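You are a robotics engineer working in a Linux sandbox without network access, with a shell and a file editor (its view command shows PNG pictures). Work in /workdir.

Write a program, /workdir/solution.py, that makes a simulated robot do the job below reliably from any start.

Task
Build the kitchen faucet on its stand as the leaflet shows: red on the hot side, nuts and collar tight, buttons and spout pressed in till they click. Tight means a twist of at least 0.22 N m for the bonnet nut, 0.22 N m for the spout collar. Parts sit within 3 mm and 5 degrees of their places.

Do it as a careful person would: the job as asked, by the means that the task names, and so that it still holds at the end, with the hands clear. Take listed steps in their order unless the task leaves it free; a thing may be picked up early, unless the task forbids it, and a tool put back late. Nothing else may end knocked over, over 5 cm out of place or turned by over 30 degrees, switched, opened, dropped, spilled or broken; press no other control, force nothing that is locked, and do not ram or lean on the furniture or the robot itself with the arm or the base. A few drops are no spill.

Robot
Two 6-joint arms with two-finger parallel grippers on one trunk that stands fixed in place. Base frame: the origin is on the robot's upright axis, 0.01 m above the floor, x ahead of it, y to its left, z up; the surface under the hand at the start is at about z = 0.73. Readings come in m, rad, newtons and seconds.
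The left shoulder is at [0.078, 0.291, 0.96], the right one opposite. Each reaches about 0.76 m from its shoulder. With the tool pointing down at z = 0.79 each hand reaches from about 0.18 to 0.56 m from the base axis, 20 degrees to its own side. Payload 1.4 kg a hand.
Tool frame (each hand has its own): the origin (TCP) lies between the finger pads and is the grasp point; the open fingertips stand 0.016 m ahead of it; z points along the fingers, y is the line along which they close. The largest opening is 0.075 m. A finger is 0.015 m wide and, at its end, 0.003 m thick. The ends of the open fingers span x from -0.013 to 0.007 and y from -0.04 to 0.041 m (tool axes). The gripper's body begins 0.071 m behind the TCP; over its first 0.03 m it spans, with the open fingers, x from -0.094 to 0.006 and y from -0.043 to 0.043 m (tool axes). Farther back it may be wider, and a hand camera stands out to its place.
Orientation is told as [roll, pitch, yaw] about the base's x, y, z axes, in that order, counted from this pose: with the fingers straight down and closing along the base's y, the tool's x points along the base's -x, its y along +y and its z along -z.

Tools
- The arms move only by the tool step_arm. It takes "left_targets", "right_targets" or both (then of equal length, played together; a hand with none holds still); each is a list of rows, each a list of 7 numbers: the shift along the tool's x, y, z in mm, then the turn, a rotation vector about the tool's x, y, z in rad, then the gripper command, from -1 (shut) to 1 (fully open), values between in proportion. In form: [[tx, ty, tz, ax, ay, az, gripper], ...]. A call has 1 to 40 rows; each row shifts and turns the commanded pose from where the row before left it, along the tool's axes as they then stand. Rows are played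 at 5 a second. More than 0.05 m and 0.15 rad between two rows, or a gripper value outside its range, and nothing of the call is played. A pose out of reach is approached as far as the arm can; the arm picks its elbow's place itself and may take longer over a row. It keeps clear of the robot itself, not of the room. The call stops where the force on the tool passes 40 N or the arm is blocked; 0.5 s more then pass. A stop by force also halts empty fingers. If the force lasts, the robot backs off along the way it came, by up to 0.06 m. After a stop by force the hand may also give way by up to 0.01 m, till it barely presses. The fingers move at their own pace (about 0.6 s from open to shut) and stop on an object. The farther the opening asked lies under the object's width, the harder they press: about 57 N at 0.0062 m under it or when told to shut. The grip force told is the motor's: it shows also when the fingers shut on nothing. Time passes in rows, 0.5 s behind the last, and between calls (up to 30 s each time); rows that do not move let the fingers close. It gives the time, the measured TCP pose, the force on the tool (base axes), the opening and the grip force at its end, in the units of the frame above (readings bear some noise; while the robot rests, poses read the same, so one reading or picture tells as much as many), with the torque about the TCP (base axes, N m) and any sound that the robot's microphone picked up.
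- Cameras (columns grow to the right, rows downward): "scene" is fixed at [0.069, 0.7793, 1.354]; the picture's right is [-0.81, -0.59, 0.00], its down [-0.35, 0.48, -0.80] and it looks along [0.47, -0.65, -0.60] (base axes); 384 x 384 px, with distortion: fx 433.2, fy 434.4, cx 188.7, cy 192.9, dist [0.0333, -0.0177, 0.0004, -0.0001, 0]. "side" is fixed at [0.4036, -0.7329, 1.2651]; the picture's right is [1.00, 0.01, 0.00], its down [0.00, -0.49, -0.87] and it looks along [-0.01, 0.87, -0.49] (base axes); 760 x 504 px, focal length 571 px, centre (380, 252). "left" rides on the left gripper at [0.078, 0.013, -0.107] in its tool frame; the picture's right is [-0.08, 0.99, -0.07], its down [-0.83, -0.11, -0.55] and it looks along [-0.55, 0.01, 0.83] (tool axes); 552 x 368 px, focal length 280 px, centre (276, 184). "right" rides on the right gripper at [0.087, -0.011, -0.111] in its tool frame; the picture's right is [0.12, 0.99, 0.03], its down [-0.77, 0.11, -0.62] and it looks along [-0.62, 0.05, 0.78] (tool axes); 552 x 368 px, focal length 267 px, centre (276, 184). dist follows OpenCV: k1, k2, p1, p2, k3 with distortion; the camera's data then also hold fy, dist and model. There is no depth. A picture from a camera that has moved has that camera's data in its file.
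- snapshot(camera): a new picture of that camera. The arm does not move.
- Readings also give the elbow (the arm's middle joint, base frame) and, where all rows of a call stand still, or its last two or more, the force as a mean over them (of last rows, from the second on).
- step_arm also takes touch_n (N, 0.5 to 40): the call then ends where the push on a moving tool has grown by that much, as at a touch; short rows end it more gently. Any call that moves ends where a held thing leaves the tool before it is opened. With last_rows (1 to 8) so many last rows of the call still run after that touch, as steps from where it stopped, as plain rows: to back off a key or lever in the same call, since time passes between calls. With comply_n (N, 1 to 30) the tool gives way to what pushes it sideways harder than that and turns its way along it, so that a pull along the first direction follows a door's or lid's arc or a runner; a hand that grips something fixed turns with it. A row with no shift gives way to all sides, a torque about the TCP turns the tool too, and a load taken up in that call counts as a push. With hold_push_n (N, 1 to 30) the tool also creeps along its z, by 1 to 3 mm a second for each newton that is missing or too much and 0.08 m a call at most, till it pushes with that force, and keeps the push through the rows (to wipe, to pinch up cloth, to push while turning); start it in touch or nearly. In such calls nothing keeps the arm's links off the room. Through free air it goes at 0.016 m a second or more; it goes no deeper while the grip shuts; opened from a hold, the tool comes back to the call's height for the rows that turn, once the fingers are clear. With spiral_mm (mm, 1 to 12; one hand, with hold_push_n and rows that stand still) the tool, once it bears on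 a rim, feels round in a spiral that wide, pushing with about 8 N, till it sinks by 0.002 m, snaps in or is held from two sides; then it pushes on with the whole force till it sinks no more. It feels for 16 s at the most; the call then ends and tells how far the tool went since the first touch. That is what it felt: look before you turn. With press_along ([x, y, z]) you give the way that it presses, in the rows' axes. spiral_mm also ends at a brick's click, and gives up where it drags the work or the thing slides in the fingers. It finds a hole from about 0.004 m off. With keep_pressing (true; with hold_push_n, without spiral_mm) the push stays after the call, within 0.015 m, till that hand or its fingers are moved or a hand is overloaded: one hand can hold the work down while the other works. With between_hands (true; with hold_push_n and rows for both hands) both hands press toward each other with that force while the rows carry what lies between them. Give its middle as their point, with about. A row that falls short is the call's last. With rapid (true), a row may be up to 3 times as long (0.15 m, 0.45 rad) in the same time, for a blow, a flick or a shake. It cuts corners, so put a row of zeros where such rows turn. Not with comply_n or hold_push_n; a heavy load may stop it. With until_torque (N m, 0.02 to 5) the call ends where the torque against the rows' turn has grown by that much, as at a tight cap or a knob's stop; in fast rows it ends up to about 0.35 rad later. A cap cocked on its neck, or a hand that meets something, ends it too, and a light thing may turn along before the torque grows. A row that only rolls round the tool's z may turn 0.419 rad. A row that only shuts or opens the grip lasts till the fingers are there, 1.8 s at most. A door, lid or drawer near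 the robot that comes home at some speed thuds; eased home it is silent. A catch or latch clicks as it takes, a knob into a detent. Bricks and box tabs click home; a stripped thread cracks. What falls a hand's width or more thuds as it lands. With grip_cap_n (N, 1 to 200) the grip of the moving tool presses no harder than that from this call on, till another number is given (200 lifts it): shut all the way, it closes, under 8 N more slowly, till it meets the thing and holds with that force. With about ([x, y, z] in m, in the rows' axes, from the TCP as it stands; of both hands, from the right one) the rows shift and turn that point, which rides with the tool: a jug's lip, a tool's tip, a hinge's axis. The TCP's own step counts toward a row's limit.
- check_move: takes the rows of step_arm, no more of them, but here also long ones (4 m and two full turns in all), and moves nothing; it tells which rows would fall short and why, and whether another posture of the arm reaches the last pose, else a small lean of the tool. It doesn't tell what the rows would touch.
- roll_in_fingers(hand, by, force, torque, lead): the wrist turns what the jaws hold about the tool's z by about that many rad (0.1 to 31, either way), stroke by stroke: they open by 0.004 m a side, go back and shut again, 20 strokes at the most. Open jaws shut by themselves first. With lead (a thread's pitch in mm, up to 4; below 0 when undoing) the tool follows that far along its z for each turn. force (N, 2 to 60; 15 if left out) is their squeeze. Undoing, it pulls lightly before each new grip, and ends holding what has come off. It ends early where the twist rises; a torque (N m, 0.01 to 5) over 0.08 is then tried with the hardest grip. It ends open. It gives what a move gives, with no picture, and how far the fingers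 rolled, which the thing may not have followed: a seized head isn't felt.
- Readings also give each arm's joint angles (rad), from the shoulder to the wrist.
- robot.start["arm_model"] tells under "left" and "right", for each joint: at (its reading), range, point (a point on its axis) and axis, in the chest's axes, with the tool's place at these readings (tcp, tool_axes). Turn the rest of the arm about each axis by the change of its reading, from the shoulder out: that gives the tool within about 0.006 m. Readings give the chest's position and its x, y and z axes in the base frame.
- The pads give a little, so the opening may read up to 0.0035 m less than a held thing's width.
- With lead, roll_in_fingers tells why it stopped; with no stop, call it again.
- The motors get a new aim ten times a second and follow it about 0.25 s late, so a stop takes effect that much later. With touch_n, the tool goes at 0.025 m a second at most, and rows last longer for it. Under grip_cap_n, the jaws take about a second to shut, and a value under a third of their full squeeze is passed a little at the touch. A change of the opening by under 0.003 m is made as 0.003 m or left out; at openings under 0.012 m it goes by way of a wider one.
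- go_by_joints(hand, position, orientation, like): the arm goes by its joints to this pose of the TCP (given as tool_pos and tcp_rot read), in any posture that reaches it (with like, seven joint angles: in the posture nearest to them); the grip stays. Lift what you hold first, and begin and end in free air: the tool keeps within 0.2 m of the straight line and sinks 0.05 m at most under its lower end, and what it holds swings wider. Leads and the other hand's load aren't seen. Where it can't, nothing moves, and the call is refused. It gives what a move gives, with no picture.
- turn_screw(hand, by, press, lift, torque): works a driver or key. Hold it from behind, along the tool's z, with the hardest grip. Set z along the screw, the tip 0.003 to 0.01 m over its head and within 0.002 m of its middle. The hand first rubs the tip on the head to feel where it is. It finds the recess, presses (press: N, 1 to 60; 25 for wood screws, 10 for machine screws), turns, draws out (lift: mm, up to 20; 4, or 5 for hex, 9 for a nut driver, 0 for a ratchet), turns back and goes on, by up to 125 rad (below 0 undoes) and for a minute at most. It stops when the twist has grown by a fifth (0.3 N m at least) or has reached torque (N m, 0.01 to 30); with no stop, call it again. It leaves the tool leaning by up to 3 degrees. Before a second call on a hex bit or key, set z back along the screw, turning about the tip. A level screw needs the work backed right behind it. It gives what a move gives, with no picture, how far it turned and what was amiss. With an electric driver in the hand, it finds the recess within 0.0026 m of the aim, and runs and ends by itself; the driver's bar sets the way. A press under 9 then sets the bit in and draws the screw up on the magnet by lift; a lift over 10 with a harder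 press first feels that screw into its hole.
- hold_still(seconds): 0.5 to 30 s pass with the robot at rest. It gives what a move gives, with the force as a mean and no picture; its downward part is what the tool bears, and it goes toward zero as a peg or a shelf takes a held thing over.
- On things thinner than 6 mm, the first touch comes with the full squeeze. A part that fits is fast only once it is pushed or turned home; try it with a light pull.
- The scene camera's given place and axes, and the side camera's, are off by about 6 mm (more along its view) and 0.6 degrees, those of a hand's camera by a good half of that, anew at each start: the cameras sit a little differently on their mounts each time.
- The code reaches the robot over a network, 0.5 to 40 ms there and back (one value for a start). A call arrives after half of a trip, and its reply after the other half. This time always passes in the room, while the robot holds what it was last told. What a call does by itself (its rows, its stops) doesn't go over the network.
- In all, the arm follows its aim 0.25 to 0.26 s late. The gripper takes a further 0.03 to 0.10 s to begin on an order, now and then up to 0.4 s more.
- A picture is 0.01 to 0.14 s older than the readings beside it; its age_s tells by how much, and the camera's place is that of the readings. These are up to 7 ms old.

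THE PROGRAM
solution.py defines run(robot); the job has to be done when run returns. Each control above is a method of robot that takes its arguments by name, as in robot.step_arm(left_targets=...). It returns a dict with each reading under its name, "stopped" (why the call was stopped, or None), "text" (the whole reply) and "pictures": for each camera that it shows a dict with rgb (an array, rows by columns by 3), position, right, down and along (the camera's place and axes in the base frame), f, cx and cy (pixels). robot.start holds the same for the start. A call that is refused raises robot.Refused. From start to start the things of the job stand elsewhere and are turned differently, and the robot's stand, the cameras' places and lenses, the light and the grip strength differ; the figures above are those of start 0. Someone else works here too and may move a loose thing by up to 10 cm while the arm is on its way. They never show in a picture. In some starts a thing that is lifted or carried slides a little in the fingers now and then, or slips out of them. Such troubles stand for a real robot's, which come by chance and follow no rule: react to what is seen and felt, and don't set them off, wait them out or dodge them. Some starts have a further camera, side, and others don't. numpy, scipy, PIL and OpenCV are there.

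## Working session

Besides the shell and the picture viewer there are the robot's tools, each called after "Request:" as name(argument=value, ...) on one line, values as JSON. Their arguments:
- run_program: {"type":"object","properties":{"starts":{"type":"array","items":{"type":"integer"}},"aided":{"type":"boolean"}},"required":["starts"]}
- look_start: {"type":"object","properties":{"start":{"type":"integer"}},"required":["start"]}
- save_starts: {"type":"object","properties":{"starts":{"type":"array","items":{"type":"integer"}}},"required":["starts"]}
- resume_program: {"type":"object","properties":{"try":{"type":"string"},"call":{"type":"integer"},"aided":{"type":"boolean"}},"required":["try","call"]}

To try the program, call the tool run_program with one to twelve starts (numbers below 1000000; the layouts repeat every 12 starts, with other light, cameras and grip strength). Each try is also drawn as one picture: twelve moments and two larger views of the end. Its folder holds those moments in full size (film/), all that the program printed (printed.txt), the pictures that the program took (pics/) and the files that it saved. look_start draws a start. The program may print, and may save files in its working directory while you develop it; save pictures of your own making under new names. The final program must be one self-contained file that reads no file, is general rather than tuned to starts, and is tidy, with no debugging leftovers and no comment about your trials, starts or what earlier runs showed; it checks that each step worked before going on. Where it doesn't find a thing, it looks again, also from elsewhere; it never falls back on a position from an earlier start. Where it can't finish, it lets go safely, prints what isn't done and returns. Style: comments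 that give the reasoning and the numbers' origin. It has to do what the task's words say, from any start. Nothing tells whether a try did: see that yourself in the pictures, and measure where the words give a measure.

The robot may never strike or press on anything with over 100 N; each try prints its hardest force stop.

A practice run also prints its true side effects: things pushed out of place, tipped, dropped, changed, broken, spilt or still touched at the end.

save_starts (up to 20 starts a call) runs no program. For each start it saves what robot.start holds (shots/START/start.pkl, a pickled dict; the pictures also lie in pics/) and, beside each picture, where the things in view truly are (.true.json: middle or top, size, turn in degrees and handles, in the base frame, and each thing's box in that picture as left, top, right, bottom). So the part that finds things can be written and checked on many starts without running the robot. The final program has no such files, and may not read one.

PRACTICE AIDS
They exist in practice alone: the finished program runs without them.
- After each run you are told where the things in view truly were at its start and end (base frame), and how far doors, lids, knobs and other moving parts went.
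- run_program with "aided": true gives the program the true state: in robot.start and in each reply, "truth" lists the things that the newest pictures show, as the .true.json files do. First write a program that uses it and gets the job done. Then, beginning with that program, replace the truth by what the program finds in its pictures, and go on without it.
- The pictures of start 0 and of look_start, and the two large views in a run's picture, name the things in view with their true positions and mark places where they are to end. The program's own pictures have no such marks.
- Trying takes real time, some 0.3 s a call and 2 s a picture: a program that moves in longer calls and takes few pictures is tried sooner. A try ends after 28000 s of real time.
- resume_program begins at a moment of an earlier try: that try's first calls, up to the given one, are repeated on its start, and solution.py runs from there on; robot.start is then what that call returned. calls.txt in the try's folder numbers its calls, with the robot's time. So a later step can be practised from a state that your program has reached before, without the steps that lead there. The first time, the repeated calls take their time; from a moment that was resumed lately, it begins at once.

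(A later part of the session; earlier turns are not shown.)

```bash
cd /workdir && cat src/00_head.py src/10_kin.py src/20_arm.py
```

```text
"""Builds the kitchen faucet on its stand."""
from collections import Counter
from contextlib import suppress
from copy import copy
from functools import cache, cached_property
from itertools import combinations, product
from operator import itemgetter

import cv2
import numpy as np
from scipy import ndimage, sparse
from scipy.sparse.csgraph import connected_components
from scipy.spatial import ConvexHull
from scipy.spatial.distance import cdist
from scipy.spatial.transform import Rotation

MM = 0.001
FIRST = itemgetter(0)
UP = np.array([0.0, 0.0, 1.0])


class Trouble(Exception):
    """A step did not work; the text says what was seen or felt."""


# ---------------------------------------------------------------------------------------------
# Poses (4 x 4 matrices, singly or stacked) and the arm's kinematics
# ---------------------------------------------------------------------------------------------

def pose(shift=(0, 0, 0), turn=(0, 0, 0)):
    T = np.eye(4)
    T[:3, :3] = cv2.Rodrigues(np.array(turn, float))[0]
    T[:3, 3] = shift
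    return T


def spin(axis, angle):
    """Turns about the x (0), y (1) or z (2) axis, one for each angle."""
    angle = np.asarray(angle, float)
    T = np.zeros(angle.shape + (4, 4))
    a, b = (axis + 1) % 3, (axis + 2) % 3
    T[..., axis, axis] = T[..., 3, 3] = 1
    T[..., a, a] = T[..., b, b] = np.cos(angle)
    T[..., b, a] = np.sin(angle)
    T[..., a, b] = -np.sin(angle)
    return T


def inv(T):
    return np.linalg.inv(T)


def apply(T, points):
    return np.asarray(points) @ T[:3, :3].T + T[:3, 3]


def norm(v):
    return np.linalg.norm(v, axis=-1)


def unit(v):
    return v / np.maximum(norm(v), 1e-12)[..., None]


def wrap(angle, period=2 * np.pi):
    return (angle + period / 2) % period - period / 2


def rotvec(R):
    return Rotation.from_matrix(R).as_rotvec()


def yaw_of(T):
    return np.arctan2(T[1, 0] - T[0, 1], T[0, 0] + T[1, 1])


def gap(A, B):
    """Shift and turn, in the outer frame's axes, that bring pose A to pose B."""
    return np.r_[B[:3, 3] - A[:3, 3], rotvec(B[:3, :3] @ A[:3, :3].T)]


def moved(T, step):
    """The inverse of gap: pose T shifted, and turned about its own origin."""
    out = pose(T[:3, 3] + step[:3], step[3:] if len(step) > 3 else (0, 0, 0))
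    out[:3, :3] = out[:3, :3] @ T[:3, :3]
    return out


# The chain below is robot.start["arm_model"] brought to the posture with the upper arm upright,
# the forearm ahead and the fingers down. Angles are counted from there, alike for both arms.
FINGERS_DOWN = np.diag([-1.0, 1.0, -1.0, 1.0])
JOINT_AXES = (2, 1, 1, 1, 0, 2)
LINKS = np.array([[20, 0, 0], [0, 0, 264], [245, 0, 60], [0, 0, -74], [0, 0, 0],
                  [-44, 0, -166.3]]) * MM
JOINTS = [0, 1, 3, 4, 5, 6]  # the third of the seven readings is a blank
JOINT_ZERO = np.array([0, 0, 1, 1, 1, 0]) * np.pi / 2
JOINT_SIGN = {"left": np.array([-1, 1, 1, 1, 1, 1]), "right": np.array([1, 1, 1, 1, -1, -1])}


def chain(base, q):
    """The frames of the six joints, then that of the tool."""
    T, frames = base, []
    for i in range(6):
        T = T @ spin(JOINT_AXES[i], q[..., i])
        frames.append(T)
        T = T @ pose(LINKS[i])
    return frames + [T @ FINGERS_DOWN]


def forward(base, q):
    return chain(base, q)[-1]


def jacobian(base, q, point=None):
    """Shift of a point on the hand (the TCP if left out) and turn, per turn of each joint."""
    frames = chain(base, q)
    point = frames[-1][:3, 3] if point is None else point
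    axes = np.array([F[:3, a] for F, a in zip(frames, JOINT_AXES)])
    levers = point - np.array([F[:3, 3] for F in frames[:6]])
    return np.vstack([np.cross(axes, levers).T, axes.T])


def bend_of(q):
    """How far the elbow is from straight."""
    return q[..., 2] + np.arctan2(LINKS[2, 0], LINKS[2, 2])


def inverse(base, T):
    """Joint angles (elbow up) for tool poses; NaN where the arm is too short.

    The last two axes meet in a point that lies in the arm's upright plane, which gives a
    closed form."""
    T = inv(base) @ T
    M = (T @ FINGERS_DOWN)[..., :3, :3]
    wrist = T[..., :3, 3] - M @ LINKS[5]
    q1 = np.arctan2(wrist[..., 1], wrist[..., 0])
    N = spin(2, -q1)[..., :3, :3] @ M
    pitch = np.arctan2(N[..., 0, 2], N[..., 2, 2])
    q5 = -np.arcsin(np.clip(N[..., 1, 2], -1, 1))
    q6 = np.arctan2(N[..., 1, 0], N[..., 1, 1])
    out = np.hypot(wrist[..., 0], wrist[..., 1]) - LINKS[0, 0] - LINKS[3, 2] * np.sin(pitch)
    up = wrist[..., 2] - LINKS[3, 2] * np.cos(pitch)
    upper, fore = norm(LINKS[1]), norm(LINKS[2])
    with np.errstate(invalid="ignore"):
        bend = np.arccos((out ** 2 + up ** 2 - upper ** 2 - fore ** 2) / (2 * upper * fore))
    q2 = np.arctan2(out, up) - np.arctan2(fore * np.sin(bend), upper + fore * np.cos(bend))
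    q3 = bend - np.arctan2(LINKS[2, 0], LINKS[2, 2])
    return np.stack([q1, q2, q3, pitch - q2 - q3, q5, q6], axis=-1)


# ---------------------------------------------------------------------------------------------
# One soft arm
# ---------------------------------------------------------------------------------------------

# Measured on this kind of arm, joint by joint from the shoulder out.
FRICTION = np.array([7, 20, 16, 13, 13, 13]) * 1e-3  # rad by which a joint trails its aim
BREAKAWAY = FRICTION * [1.5, 1.8, 1.3, 1.5, 1.5, 1.5]  # rad of lead that starts it in one row
SCATTER = np.array([1.7, 2.5, 5, 2.2, 1.5, 2]) * 1e-3  # rad by which a nudge misses
STIFFNESS = np.array([80, 80, 80, 10, 10, 10.0])     # N m per rad between aim and motor
WINDUP = np.array([0.06, 0.06, 0.06, 0.12, 0.16, 0.16])  # gear twist per rad of that lag
BACKLASH = np.array([2.3, 0, 0, 0, 0, 0]) * 1e-3     # play that gravity does not take up
WRIST_SAG = 0.010     # rad by which the wrist gives when the hand is held out level
SHOULDER_SAG = 0.012  # rad per metre that the wrist stands out from the shoulder
FOOT_LEAN = np.array([0, -0.015])  # rad by which an arm's foot mostly leans back
OPENING = 0.075


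def sag(q):
    pitch = q[1] + q[2] + q[3]
    out = LINKS[1, 2] * np.sin(q[1]) + LINKS[2, 0] * np.cos(q[1] + q[2])
    return np.array([0, SHOULDER_SAG * out, 0, -WRIST_SAG * np.sin(pitch),
                     -0.7 * WRIST_SAG * np.sin(q[4]) * np.cos(pitch), 0])


class Arm:
    """Keeps the motors' aim, the readings and the calibration of one arm.

    The aim is worked out joint by joint, so that friction can be allowed for and a push is
    a pure force; step_arm gets the tool poses that belong to those joint angles."""

    def __init__(self, robot, side):
        self.robot, self.side = robot, side
        model = robot.start["arm_model"][side]
        self.foot = np.array(robot.start["chest position"]) + [*model["point"][0][:2], 0]
        ends = (np.array(model["range"])[JOINTS].T - JOINT_ZERO) * JOINT_SIGN[side]
        self.low, self.high = ends.min(axis=0), ends.max(axis=0)
        self.errors = np.zeros(11)  # six joints' offsets, the foot's lean (2) and shift (3)
        self.mount = None           # the camera's pose in the tool frame
        self.load = self.hold = None  # the thing in the fingers, and its pose in the tool frame
        self.grip = None              # the grip in which it was taken
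        self.jaws, self.load_width, self.clicks = 1.0, 0.0, 0
        self.kicks, self.trim = np.array([-BREAKAWAY, BREAKAWAY]), np.zeros(6)
        self.parking = np.array([0.9 if side == "left" else -0.9, 0, 0, -0.15, 0, 0])
        self.read(robot.start)
        self.aim, self.aim_known = self.motors.copy(), False

    def read(self, reply):
        """Takes in a reply's readings."""
        side = self.side
        self.motors = (np.array(reply[side + "_joint angles"])[JOINTS] - JOINT_ZERO) \
            * JOINT_SIGN[side]
        self.told = pose(reply[side + "_tool_pos"],
                         Rotation.from_euler("xyz", reply[side + "_tcp_rot"]).as_rotvec()) \
            @ FINGERS_DOWN
        self.width = reply[side + "_width"]
        self.twist = reply[side + "_ft_torque"][2]

    @property
    def offset(self):
        """True joint angles minus their readings."""
        return self.errors[:6]

    @property
    def base(self):
        return pose(self.foot + self.errors[8:], [*self.errors[6:8] + FOOT_LEAN, 0])

    @property
    def q(self):
        """Best estimate of the true joint angles."""
        lag = self.aim - self.motors
        return (self.motors + self.offset + sag(self.motors) - WINDUP * lag
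                - BACKLASH * np.clip(lag / (0.7 * FRICTION), -1, 1))

    @property
    def tool(self):
        return forward(self.base, self.q)

    @property
    def holds(self):
        """Whether the fingers still have the load where they took it."""
        return bool(self.load) and abs(self.width - self.load_width) < 3 * MM

    def motors_for(self, q):
        return q - self.offset - sag(q)

    def slack(self, q):
        """How far (rad) true joint angles stay from the joints' ends and a straight elbow."""
        m = q - self.offset
        least = np.minimum(np.minimum(m - self.low, self.high - m).min(axis=-1), bend_of(q) - 0.3)
        return np.nan_to_num(least, nan=-1.0)

    def play(self, aims, **options):
        """Sends motor aims, one a row; more rows where a step would be too long for one."""
        aims = self.spaced(np.clip(aims, self.low + 0.004, self.high - 0.004))
        for first in range(0, len(aims), 40):
            T = forward(self.base, np.array([self.aim, *aims[first:first + 40]]))
            steps = inv(T[:-1]) @ T[1:]
            rows = np.c_[steps[:, :3, 3] / MM, rotvec(steps[:, :3, :3]), [self.jaws] * len(steps)]
            try:
                reply = self.robot.step_arm(**{self.side + "_targets": rows.tolist()}, **options)
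            except self.robot.Refused as refusal:
                raise Trouble(str(refusal)) from refusal
            self.read(reply)
            self.aim = aims[first + len(rows) - 1]
            if self.load and reply["stopped"]:
                self.load.pose = forward(self.base, self.motors + self.offset) @ self.hold
            self.clicks += any(sound in str(reply.get("heard")) for sound in ("snap", "click"))
            if reply["stopped"] or "out of reach" in reply["text"]:
                self.aim, self.aim_known = self.motors.copy(), False  # the command is dropped
                raise Trouble(reply["stopped"] or f"the {self.side} arm fell short")

    def fix_aim(self):
        """Rows go on from the robot's own command, which the coarse readings give only to a
        millimetre. go_by_joints sets it outright; the arm must be in free air."""
        T = forward(pose(self.foot), self.aim) @ FINGERS_DOWN
        like = np.insert(self.aim * JOINT_SIGN[self.side] + JOINT_ZERO, 2, 0)
        with suppress(self.robot.Refused):
            self.read(self.robot.go_by_joints(
                hand=self.side, position=T[:3, 3].tolist(), like=like.tolist(),
                orientation=Rotation.from_matrix(T[:3, :3]).as_euler("xyz").tolist()))
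            self.aim_known = True

    def spaced(self, aims):
        out = [self.aim]
        for aim in aims:
            count = 1
            while self.rows(np.linspace(out[-1], aim, count + 1)).max() > 1:
                count += 1
            out += list(np.linspace(out[-1], aim, count + 1)[1:])
        return out[1:]

    def rows(self, path):
        """The length of each step in rows, which may have 0.05 m and 0.15 rad."""
        T = forward(self.base, path)
        steps = inv(T[:-1]) @ T[1:]
        return np.max([norm(steps[:, :3, 3]) / 0.048, norm(rotvec(steps[:, :3, :3])) / 0.145,
                       np.abs(np.diff(path, axis=0)).max(axis=1) / 0.2], axis=0)

    def effort(self, q, force, point=None):
        """By how much the aims must lead for the hand to give a force (and torque) at a point."""
        return jacobian(self.base, q, point)[:len(force)].T @ force / STIFFNESS

    def rest(self, motors):
        """The aim that leaves the joints in the middle of their friction."""
        if not self.load:
            return motors + self.trim
        q, (weight, middle) = motors + self.offset, WEIGHTS[self.load.kind]
        point = apply(forward(self.base, q) @ self.hold, np.array(middle) * MM)
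        return motors + self.trim + self.effort(q, UP * weight * self.load.size ** 3, point)

    def aims_along(self, path):
        """Aims for a path of the motors, each leading by its joint's friction."""
        way, aims = np.zeros(6), []
        for before, motors in zip(path, path[1:]):
            way = np.clip(way + (motors - before) / 0.002, -1, 1)
            aims.append(self.rest(motors) + FRICTION * way)
        return np.array(aims)

    def follow(self, *legs, pace=1.0, lead=0.0):
        """Runs through legs of true joint angles, easing in and out of each, since the arm
        overshoots at a sudden stop. lead is added to all aims."""
        path = [self.motors]
        for leg in legs:
            leg = np.array([path[-1]] + [self.motors_for(q) for q in leg])
            length = np.r_[0, np.cumsum(self.rows(leg))]
            t = np.linspace(0, 1, int(1.6 * length[-1] / pace) + 5)[1:]
            at = length[-1] * t ** 2 * (6 - 8 * t + 3 * t ** 2)
            path += list(np.column_stack([np.interp(at, length, joint) for joint in leg.T]))
        aims = self.aims_along(path)
        self.kicks = (self.kicks + [-BREAKAWAY, BREAKAWAY]) / 2  # they hold for one posture
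        self.play(np.r_[aims, aims[[-1, -1]], [self.rest(path[-1])]] + lead)

    def line(self, goal):
        """True joint angles along the straight way from here to a tool pose."""
        here = self.tool
        way = gap(here, goal)
        path = inverse(self.base, np.array([moved(here, way * t) for t in np.arange(1, 9) / 8]))
        if self.slack(path).min() < min(self.slack(self.q), 0) - 0.02:
            raise Trouble(f"the {self.side} arm does not reach that far")
        return path

    def nudge(self, change):
        """Moves joints by a few mrad. A steady aim would stick and then jump; short pulses
        past the breakaway let a joint creep up to its goal. What it then lacks or has too
        much corrects the next pulses."""
        goal, used = self.motors + change, np.array([change < 0, change > 0])
        rest = self.rest(goal) + self.kicks.mean(axis=0)
        pulse = np.where(change, self.rest(goal) + (self.kicks * used).sum(axis=0), rest)
        self.play([pulse, rest] * 3)
        lack = goal - self.motors
        stuck = lack * change > 0.9 * change ** 2
        self.kicks += used * np.clip(0.6 * lack + 0.0015 * stuck * np.sign(change), -0.004, 0.004)
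        # Near a straight elbow the robot's own joint aims part from these; a joint that runs
        # off unasked shows by how much.
        self.trim += np.where((change == 0) & (np.abs(lack) > 0.008), lack.clip(-0.02, 0.02), 0)

    def relax(self):
        self.play([self.rest(self.motors)])

    def set_grip(self, width, wait=True, **options):
        self.jaws = float(np.clip(2 * width / OPENING - 1, -1, 1))
        if wait:
            self.play([self.aim], **options)

    def look(self):
        picture = self.robot.snapshot(camera=self.side)["pictures"][self.side]
        return View(picture, self)
```

```bash
cd /workdir && cat src/30_shapes.py src/35_parts.py src/40_view.py src/50_fit.py
```

```text
# ---------------------------------------------------------------------------------------------
# Shapes: convex solids (for sight lines and clearance) and edges (for fitting to pictures)
# ---------------------------------------------------------------------------------------------

class Solid:
    """The convex hull of some points, kept as planes, with upright holes (x, y, radius)."""

    def __init__(self, points, holes=()):
        self.points, self.holes = np.array(points, float), list(holes)
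        planes = ConvexHull(self.points).equations
        planes = planes[np.unique(planes.round(5), axis=0, return_index=True)[1]]
        self.normals, self.offsets = planes[:, :3].T, planes[:, 3]
        self.middle = self.points.mean(axis=0)
        self.radius = norm(self.points - self.middle).max()

    def distance(self, points):
        """Never more than the true distance; below zero inside."""
        least = (points @ self.normals + self.offsets).max(axis=-1)
        for *middle, radius in self.holes:
            least = np.maximum(least, radius - norm(points[..., :2] - middle))
        return least

    def hides(self, points, eye, swell):
        """Which sight lines from the points to the eye cross the solid, grown by swell."""
        at_point = points @ self.normals + (self.offsets - swell)
        at_eye = eye @ self.normals + (self.offsets - swell)
        with np.errstate(divide="ignore", invalid="ignore"):
            crossing = at_point / (at_point - at_eye)
        enters = np.where(at_point > at_eye, crossing, 0).max(axis=1)
        leaves = np.where(at_point < at_eye, crossing, 1).min(axis=1)
        ends = np.clip([enters, leaves], 0, 1)
        hidden = ends[0] < ends[1]
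        for *middle, radius in self.holes:
            off = norm((points + ends[..., None] * (eye - points))[..., :2] - middle)
            hidden &= off.max(axis=0) > radius - swell
        return hidden

    def placed(self, T):
        return Solid(apply(T, self.points),
                     [(*apply(T, [x, y, 0])[:2], radius) for x, y, radius in self.holes])


def skin_of(corners, spacing):
    """Points all over the hull of some corners."""
    shares = np.array([(a, b, 24 - a - b) for a in range(25) for b in range(25 - a)]) / 24
    points = np.r_[corners, (shares @ corners[ConvexHull(corners).simplices]).reshape(-1, 3)]
    return points[np.unique((points / spacing).round(), axis=0, return_index=True)[1]]


class Shape:
    """A thing's build, given in mm in its own frame (z up from its underside).

    An edge sample is a point, the edge's direction there and a signed radius: with a radius
    it stands for the outline of a round side, which depends on where one looks from."""

    def __init__(self):
        self.solids, self.edges = [], np.zeros((0, 7))
        self.groups = []

    @cached_property
    def radius(self):
        return max(norm(solid.points).max() for solid in self.solids)

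    @cached_property
    def skin(self):
        return np.vstack([skin_of(solid.points, 8 * MM) for solid in self.solids])

    def joined(self, other, T):
        """This shape with another one fixed to it at a pose."""
        both = Shape()
        both.solids = self.solids + [solid.placed(T) for solid in other.solids]
        both.edges = np.r_[self.edges, np.c_[apply(T, other.edges[:, :3]),
                                             other.edges[:, 3:6] @ T[:3, :3].T, other.edges[:, 6]]]
        return both

    def add_edges(self, points, directions, radius=0.0):
        rows = np.zeros((len(points), 7))
        rows[:, :3], rows[:, 3:6], rows[:, 6] = points * MM, directions, radius * MM
        self.edges = np.vstack([self.edges, rows])
        self.groups.append(len(rows))
        return self

    def circle(self, r, z, x=0.0, y=0.0, arc=(0, 2 * np.pi)):
        count = int(r * (arc[1] - arc[0]) / 1.2) + 1
        a = arc[0] + (np.arange(count) + 0.5) / count * (arc[1] - arc[0])
        c, s = np.cos(a), np.sin(a)
        return self.add_edges(np.c_[x + r * c, y + r * s, z + 0 * a], np.c_[-s, c, 0 * a])

    def line(self, a, b, radius=0.0, spacing=1.2):
        a, b = np.array(a, float), np.array(b, float)
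        count = max(int(norm(b - a) / spacing), 3)
        points = np.linspace(a, b, count + 1)[1:-1]
        for r in {radius, -radius}:
            self.add_edges(points, unit(b - a), r)
        return self

    def lines(self, corners, **options):
        for a, b in zip(corners, corners[1:]):
            self.line(a, b, **options)
        return self

    def rectangle(self, x0, x1, y0, y1, z, **options):
        return self.lines([(x0, y0, z), (x1, y0, z), (x1, y1, z), (x0, y1, z), (x0, y0, z)],
                          **options)

    def box(self, x0, x1, y0, y1, z0, z1):
        self.solids.append(Solid([np.array([x, y, z]) * MM for x in (x0, x1)
                                  for y in (y0, y1) for z in (z0, z1)]))
        return self

    def turned(self, profile, x=0.0, y=0.0):
        """A solid of revolution from (radius, height) pairs."""
        a = np.arange(20) * np.pi / 10
        self.solids.append(Solid(np.vstack(
            [np.c_[x + r * np.cos(a), y + r * np.sin(a), z + 0 * a] for r, z in profile]) * MM))
        return self

    def hole(self, r, *heights, y=0.0):
        """A hole through the last solid, with its edges at some heights."""
        self.solids[-1].holes.append((0, y * MM, r * MM))
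        for z in heights:
            self.circle(r, z, y=y)
        return self

    def drum(self, r, z0, z1, x=0.0, y=0.0):
        """An upright cylinder with its outline and its top and bottom edges."""
        self.turned([(r, z0), (r, z1)], x, y).line((x, y, z0), (x, y, z1), r)
        return self.circle(r, z1, x, y).circle(r, z0, x, y)


def hand_solids(width):
    """Corner points of the fingers' convex pieces and of the gripper's body (tool frame)."""
    half = width / 2 / MM - 0.5
    solids = [[(x, side * (half + y), z) for x, thick, z in piece for y in (0, thick)]
              for piece in FINGER_PIECES for side in (-1, 1)]
    solids.append([(x, y, z) for x in (-94, 6.6) for y in (-43, 43) for z in (-70, -101)])
    solids.append([(x, half + y, z) for x in (-94, 6.6) for y in (-36, 24) for z in (-61, -71)])
    return [np.array(points) * MM for points in solids]


# A finger from its tip back, as (tool x, thickness, tool z) in mm, from the hands' own pictures.
FINGER_PIECES = [
    [(6.6, 3, 16), (-3.5, 3, 16), (-17, 5, 1), (6.6, 7.5, -12), (-28, 7.5, -12)],
    [(6.6, 7.5, -12), (-28, 7.5, -12), (6.6, 19, -40), (-52, 19, -40)],
    [(6.6, 19, -40), (-52, 19, -40), (6.6, 25, -52), (-94, 25, -54), (6.6, 25, -63),
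     (-94, 25, -70)],
]


PITCH = 101.6  # mm between the valve bodies
SLAB, RIM = 42.0, 72.0  # mm from the table to the stand's top and to the bodies' rims


def make_shapes():
    """The kit at its largest size, measured in hand-camera pictures from all sides."""
    stand = Shape().box(-60, 60, -155, 155, 0, SLAB).rectangle(-60, 60, -155, 155, SLAB, spacing=3)
    plate = Shape().box(-29, 29, -131, 131, 0, 12)
    for y in (-PITCH, 0, PITCH):
        stand.drum(14.7, SLAB, RIM, y=y).hole(11.4 if y else 10, RIM, y=y)
        plate.hole(15.35, 12, 0, y=y)
    for s in (-1, 1):
        plate.line((29 * s, -120 * s, 12), (29 * s, 120 * s, 12), spacing=3)
        plate.line((19 * s, 131 * s, 12), (-19 * s, 131 * s, 12))
    cartridge = Shape().drum(10, 0, 24).drum(7.2, 24, 40).drum(2.8, 53.6, 60.2)
    cartridge.box(-4.2, 4.2, -4.2, 4.2, 40, 52).box(-14.3, 14.3, -2.5, 2.5, 19, 24)
    cartridge.rectangle(-4.2, 4.2, -4.2, 4.2, 40).rectangle(-4.2, 4.2, -4.2, 4.2, 51.8)
    for s, z in product((-1, 1), (19, 24)):
        cartridge.lines([(10 * s, -2.5 * s, z), (14.3 * s, -2.5 * s, z), (14.3 * s, 2.5 * s, z),
                         (10 * s, 2.5 * s, z)], spacing=0.8)
    for x, y in product((-4.2, 4.2), repeat=2):
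        cartridge.line((x, y, 40), (x, y, 52))
    nut = Shape().drum(19.25, 0, 18.2).circle(8, 18.2)
    collar = Shape().drum(21.7, 0, 19.6).turned([(21.7, 19.6), (17.9, 26)])
    collar.circle(17.9, 26).circle(10.4, 26)
    bell = Shape().turned([(25.9, 0), (24.4, 29), (20.95, 33.1)])
    bell.circle(25.9, 0).circle(24.4, 29).circle(20.95, 33.1).circle(8.45, 33.1)
    bell.line((0, 0, 0), (0, 0, 14), 25.5).line((0, 0, 14), (0, 0, 28), 24.9)
    lever = Shape().drum(19, 0, 9).turned([(19, 9), (16.9, 15.7)]).circle(16.9, 15.7)
    lever.rectangle(-4.55, 4.55, -4.55, 4.55, 15.7).box(15, 69, -6, 6, 5, 12.5)
    lever.lines([(20, -5, 13.3), (68, -5, 13.3), (68, 5, 13.3), (20, 5, 13.3)])
    lever.line((20, 0, 9), (67, 0, 9), 7.2)
    button = Shape().drum(10.9, 0, 9).turned([(10.9, 9), (8, 11)])
    spout = Shape().drum(8.25, 2, 26).circle(6.5, 0).drum(14, 26, 35).circle(11, 40.5)
    spout.turned([(14, 35), (11, 40.5)]).turned([(9.7, 40), (9.7, 113)]).drum(11, 90, 105, x=-110)
    for z in (6.5, 8.3, 13.5, 15.3):  # the two seals
        spout.circle(8.25, z)
    a = np.linspace(0, np.pi, 13)
    spout.lines(np.r_[[(0, 0, 41)], np.c_[55 * np.cos(a) - 55, 0 * a, 113 + 55 * np.sin(a)]],
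                radius=9.7)
    ring = np.c_[np.cos(2 * a), np.sin(2 * a)] * 9.7
    for ends in zip(a, a[1:]):
        spout.solids.append(Solid(np.array([((55 + out) * np.cos(b) - 55, y, 113 + (55 + out)
                                             * np.sin(b)) for b in ends for out, y in ring]) * MM))
    block = Shape().turned([(42, 0), (42, 26)])  # a square one at any turn
    strip = Shape().box(-25, 25, -57, 57, 0, 9).rectangle(-25, 25, -57, 57, 9, spacing=2)
    strip.circle(10.7, 9, y=-30).circle(10.7, 9, y=30)
    rest = Shape().box(-35, 35, -57, -45, 0, 12).box(-35, 35, 45, 57, 0, 12).box(-6, 6, -45, 45, 0, 6)
    fingers = Shape()
    for s in (-1, 1):
        fingers.lines([(x, s * y, z) for x, y, z in [
            (-42, 38.4, -29.5), (-16.5, 37.1, 0.8), (-3.5, 36.9, 14), (6.6, 37, 13.8),
            (6.6, 39.5, 14.1), (6.6, 44.3, -12.4), (6.6, 60.1, -50.5)]], spacing=0.8)
    return dict(stand=stand, plate=plate, cartridge=cartridge, nut=nut, collar=collar, bell=bell,
                lever=lever, button=button, spout=spout, block=block, strip=strip, rest=rest,
                fingers=fingers)


SHAPES = make_shapes()


# Each part's weight (N) and where it acts (mm).
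WEIGHTS = {"plate": (1.5, (0, 0, 6)), "cartridge": (0.3, (0, 0, 20)), "nut": (0.3, (0, 0, 9)),
           "collar": (0.4, (0, 0, 12)), "bell": (0.4, (0, 0, 18)), "lever": (0.5, (12, 0, 8)),
           "button": (0.0, (0, 0, 5)), "spout": (2.0, (-35, 0, 105))}

# ---------------------------------------------------------------------------------------------
# Pictures
# ---------------------------------------------------------------------------------------------

class View:
    """A hand camera's picture with the camera's pose (columns: right, down, along)."""

    def __init__(self, picture, arm):
        self.rgb = np.ascontiguousarray(picture["rgb"])
        self.f = picture["f"]
        self.centre = np.array([picture["cx"], picture["cy"]]) - 0.5  # in pixel indices
        if arm.mount is None:
            axes = np.column_stack([picture["right"], picture["down"], picture["along"]])
            arm.mount = inv(arm.told) @ pose(picture["position"], rotvec(axes))
        self.arm, self.readings, self.width = arm, arm.q - arm.offset, arm.width
        self.errors = np.zeros(6)  # of these very readings, as far as they are known
        self.place_camera()

    def place_camera(self):
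        self.q = self.readings + self.arm.offset + self.errors
        self.pose = forward(self.arm.base, self.q) @ self.arm.mount

    @property
    def eye(self):
        return self.pose[:3, 3]

    @property
    def tool(self):
        return self.pose @ inv(self.arm.mount)

    def project(self, points):
        local = (points - self.eye) @ self.pose[:3, :3]
        return local[..., :2] / np.maximum(local[..., 2:], 0.01) * self.f + self.centre

    def rays(self, pixels):
        """Sight lines in the camera's own axes."""
        return unit(np.c_[(pixels - self.centre) / self.f, np.ones(len(pixels))])

    def uncovered(self, solids):
        """1 where none of the solids, given by their corners, is in the picture."""
        bare = np.ones(self.rgb.shape[:2], np.uint8)
        for corners in solids:
            if ((corners - self.eye) @ self.pose[:3, 2]).min() > 0.01:
                outline = self.project(corners).round().astype(np.int32)
                cv2.fillConvexPoly(bare, cv2.convexHull(outline), 0)
        return bare

    @cached_property
    def free(self):
        """1 where the picture is not covered by the hand itself."""
        free = self.uncovered([apply(self.tool, corners) for corners in hand_solids(self.width)])
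        return cv2.erode(free, np.ones((5, 5), np.uint8), borderValue=0)

    def shows(self, points):
        column, row = self.project(points).round().astype(int).T
        rows, columns = self.free.shape
        return self.free[row.clip(0, rows - 1), column.clip(0, columns - 1)] > 0

    @cached_property
    def marks(self):
        """SIFT features: their sight lines, their looks and roughly where they meet the table."""
        keys, looks = cv2.SIFT_create(1200, contrastThreshold=0.008).detectAndCompute(
            cv2.cvtColor(self.rgb, cv2.COLOR_RGB2GRAY), self.free)
        if len(keys) < 20:
            return None
        rays = self.rays(np.array([k.pt for k in keys]) - 0.25)  # SIFT reports 1/4 px too much
        down = rays @ self.pose[:3, :3].T
        spots = self.eye + down * ((TABLE - self.eye[2]) / np.minimum(down[:, 2:], -0.15))
        return rays, np.sqrt(looks / looks.sum(axis=1, keepdims=True)), spots[:, :2]

    @cached_property
    def tones(self):
        """Log colours, whose differences are alike in light and shade."""
        return cv2.GaussianBlur(np.log(self.rgb.astype(np.float32) + 60), (0, 0), 0.6)

    def weighted(self, known):
        """The tones with a fourth channel: how well each pixel shows the table. What lies on
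        the outline of a known thing is most likely that thing."""
        rows, columns = np.indices(self.free.shape)
        steep = -self.rays(np.c_[columns.ravel(), rows.ravel()]) @ self.pose[2, :3]
        bare = self.uncovered([apply(thing.pose, solid.points * thing.size)
                               for thing in known for solid in thing.shape.solids])
        weight = np.maximum(steep - 0.3, 0).reshape(rows.shape) ** 2 * self.free * (0.1 + bare)
        return np.dstack([self.tones, weight.astype(np.float32)])

    @cached_property
    def gradients(self):
        return [cv2.Scharr(self.tones, -1, dx, 1 - dx, scale=1 / 32) for dx in (1, 0)]

    def slopes(self, pixels):
        pixels = pixels.astype(np.float32)
        return np.concatenate([cv2.remap(g, pixels, None, cv2.INTER_CUBIC)
                               for g in self.gradients], axis=-1)


# ---------------------------------------------------------------------------------------------
# Fitting a shape's edges to pictures
# ---------------------------------------------------------------------------------------------

class Thing:
    """A shape at a pose and size."""

    def __init__(self, kind, at, size, colour=None):
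        self.kind, self.pose, self.size, self.colour = kind, at, size, colour
        self.shape, self.name = SHAPES[kind], (kind, colour)

    def __str__(self):
        return f"{self.colour} {self.kind}" if self.colour else self.kind

    @property
    def place(self):
        return self.pose[:3, 3]

    @property
    def middle(self):
        return self.point(*WEIGHTS[self.kind][1])

    @property
    def marks(self):
        """A few points on its edges."""
        return apply(self.pose, self.shape.edges[::12, :3] * self.size)

    def at(self, T):
        twin = copy(self)
        twin.pose = T
        return twin

    def carrying(self, other):
        """A thing made of this one and another, as they stand."""
        both, T = self.at(self.pose), inv(self.pose) @ other.pose
        both.shape = self.shape.joined(other.shape, pose(T[:3, 3] / self.size, rotvec(T[:3, :3])))
        return both

    def local(self, points):
        return (points - self.place) @ self.pose[:3, :3] / self.size

    def point(self, x, y, z):
        return apply(self.pose, np.array([x, y, z]) * MM * self.size)

    def distance(self, points, far=0.03):
        """Clearance of each point from the thing, up to far."""
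        points, least = self.local(points), np.full(points.shape[:-1], far / self.size)
        for solid in self.shape.solids:
            near = norm(points - solid.middle) < solid.radius + least
            least[near] = np.minimum(least[near], solid.distance(points[near]))
        return least * self.size

    def hides(self, points, eye, swell):
        points, eye = self.local(points), self.local(eye)
        hidden, lines = np.zeros(len(points), bool), unit(points - eye)
        for solid in self.shape.solids:
            to = solid.middle - eye
            near = ~hidden & (to @ to - (lines @ to) ** 2 < (solid.radius + 2 * abs(swell)) ** 2)
            if near.any():
                hidden[near] = solid.hides(points[near], eye, swell)
        return hidden


class Sighting:
    """Those edges of a thing that a view can see, past the hand and the other things."""

    def __init__(self, thing, view, others=()):
        self.thing, self.view = thing, view
        edges, eye = thing.shape.edges, thing.local(view.eye)
        self.index = np.arange(len(edges))[::max(1, int(norm(eye) / 0.17))]
        edges = edges[self.index]
        along, radius = edges[:, 3:6], edges[:, 6:]
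        toward = eye - edges[:, :3]
        toward -= along * (toward * along).sum(axis=1, keepdims=True)
        share = np.minimum(np.abs(radius) / (norm(toward)[:, None] + 1e-9), 1)
        toward = unit(toward)
        points = edges[:, :3] + np.abs(radius) * share * toward \
            + radius * np.sqrt(1 - share ** 2) * np.cross(along, toward)
        world = apply(thing.pose, points * thing.size)
        seen = (share[:, 0] < 0.6) & view.shows(world)
        for other in (thing, *[o for o in others if o is not thing]):
            if seen.any():
                swell = (-0.3 if other is thing else 0.8) * MM
                seen[seen] = ~other.hides(world[seen], view.eye, swell)
        self.points, self.along, self.most = points[seen], along[seen], len(seen)
        self.index = self.index[seen]

    def __len__(self):
        return len(self.points)

    def outline(self):
        """The samples in the room and in the picture, with the edges' normals there."""
        world = apply(self.thing.pose, self.points * self.thing.size)
        pixels = self.view.project(world)
        ahead = self.view.project(world + self.along @ self.thing.pose[:3, :3].T * 1e-4)
        return world, pixels, unit(ahead - pixels) @ [[0, 1], [-1, 0]]

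    def profiles(self, pixels, normals, steps):
        """Across each edge: the slope that way, and how well the picture's edge lines up."""
        slope = self.view.slopes(pixels[:, None] + normals[:, None] * steps[:, None])
        nx, ny = normals.T[..., None, None]
        across = norm(slope[..., :3] * nx + slope[..., 3:] * ny)
        return across, (across / (norm(slope) + 1e-9)) ** 6

    def peaks(self, pixels, normals, reach):
        """For each sample, the offset (px) of the likeliest edge across it, and its merit."""
        steps = np.arange(-int(3 * reach) - 2, int(3 * reach) + 3) * PROFILE_STEP
        across, lined_up = self.profiles(pixels, normals, steps)
        before, here, after = across[:, :-2], across[:, 1:-1], across[:, 2:]
        offset = steps[1:-1] + PROFILE_STEP / 2 * (before - after) \
            / np.minimum(before - 2 * here + after, -1e-9)
        merit = np.where((here >= before) & (here > after), here / (here + EDGE_CONTRAST)
                         * lined_up[:, 1:-1] / (1 + (offset / reach) ** 2), 0)
        best = np.arange(len(pixels)), merit.argmax(axis=1)
        return np.where(merit[best] > 0, offset[best], 0), merit[best]

    def merit(self, reach=1.0):
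        """Near 0 on bare wood, 0.5 and more where the edges are there."""
        return self.peaks(*self.outline()[1:], reach)[1] if len(self) else np.zeros(0)

    def pulls(self, world, pixels, normals):
        """How far (px) each edge moves with the thing's shift, turn and growth."""
        view, lever = self.view, world - self.thing.place
        depth = (world - view.eye) @ view.pose[:3, 2]
        pull = np.c_[normals * view.f, -(normals * (pixels - view.centre)).sum(axis=1)]
        pull = pull @ view.pose[:3, :3].T / depth[:, None]
        return np.c_[pull, np.cross(lever, pull), (lever * pull).sum(axis=1)]

    def equations(self, reach):
        """Normal equations for the thing's shift, turn and growth."""
        if not len(self):
            return np.zeros((7, 7)), np.zeros(7)
        outline = self.outline()
        offset, merit = self.peaks(*outline[1:], reach)
        J, weight = self.pulls(*outline), (merit / (0.7 * reach)) ** 2
        return J.T @ (J * weight[:, None]), J.T @ (offset * weight)


EDGE_CONTRAST = 0.02  # slope of log brightness per pixel at which an edge counts half
PROFILE_STEP = 0.6    # px


def spread(sideways, height, lean, yaw):
    """The covariance of a pose that may well be off by so many mm and degrees."""
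    return np.diag(np.r_[np.array([sideways, sideways, height]) * MM,
                         np.radians([lean, lean, yaw])] ** 2)


def search(sightings, covariance):
    """The step, from a grid over all likely ones, that lays most edges on slopes."""
    sightings = [(s, s.outline()) for s in sightings if len(s) > 5]
    if not sightings:
        return np.zeros(6)
    root = np.linalg.cholesky(covariance)
    J = np.vstack([s.pulls(*outline)[:, :6] for s, outline in sightings]) @ root
    sizes, ways = np.linalg.svd(J / np.sqrt(len(J)), full_matrices=False)[1:]
    mesh = 0.6  # px by which the edges move from one trial to the next
    while np.prod(2 * np.floor(2.6 * sizes / mesh) + 1) > 4000:
        mesh *= 1.1
    trials = np.array(list(product(*[np.arange(-n, n + 1) * mesh / max(size, 1e-9) for size in sizes
                                     for n in [int(2.6 * size / mesh)]]))) @ ways
    trials = trials[norm(trials) < 3]
    some = np.arange(0, len(J), 1 + len(J) // 700)
    at = (trials @ J[some].T / PROFILE_STEP).round().astype(int)
    far = np.abs(at).max() + 2
    across, lined_up = np.concatenate(
        [s.profiles(*outline[1:], np.arange(-far, far + 1) * PROFILE_STEP)
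         for s, outline in sightings], axis=1)
    merit = ndimage.gaussian_filter1d(across / (across + 2 * EDGE_CONTRAST) * lined_up, mesh)
    score = merit[some, at + far].mean(axis=1) * (1 - 0.012 * norm(trials) ** 2)
    return root @ trials[score.argmax()]


def merit_of(sightings, reach=1.0):
    return np.concatenate([s.merit(reach) for s in sightings] + [np.zeros(5)]).mean()


def fit(thing, views, covariance, others=()):
    """Moves a thing onto its edges in the views; returns the merit of the fit."""
    expected, prior = thing.pose, inv(covariance)
    thing.pose = moved(expected, search([Sighting(thing, v, others) for v in views], covariance))
    sightings = [Sighting(thing, view, others) for view in views]
    for reach in (2, 1.5, 1, 1, 0.8):
        H, g = prior.copy(), prior @ gap(thing.pose, expected)
        for sighting in sightings:
            dH, dg = sighting.equations(reach)
            H, g = H + dH[:6, :6], g + dg[:6]
        thing.pose = moved(thing.pose, np.linalg.solve(H, g))
    return merit_of(sightings)


def fit_loose(thing, views, covariance, others):
    """Like fit. A cartridge's square stem looks the same after a quarter turn, so both ways
    are tried, and the lugs decide."""
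    merit = fit(thing, views, covariance, others)
    if thing.kind == "cartridge":
        turned = thing.at(thing.pose @ spin(2, np.pi / 2))
        merit_turned = fit(turned, views, spread(0.7, 0.7, 0.2, 3), others)
        if merit_turned > merit + 0.01:
            merit, thing.pose = merit_turned, turned.pose
    return merit


def carried(lever):
    """Takes a shift and turn at one point to those at a point that far from it."""
    K = np.eye(6)
    K[:3, 3:] = -np.cross(np.eye(3), lever)
    return K
```

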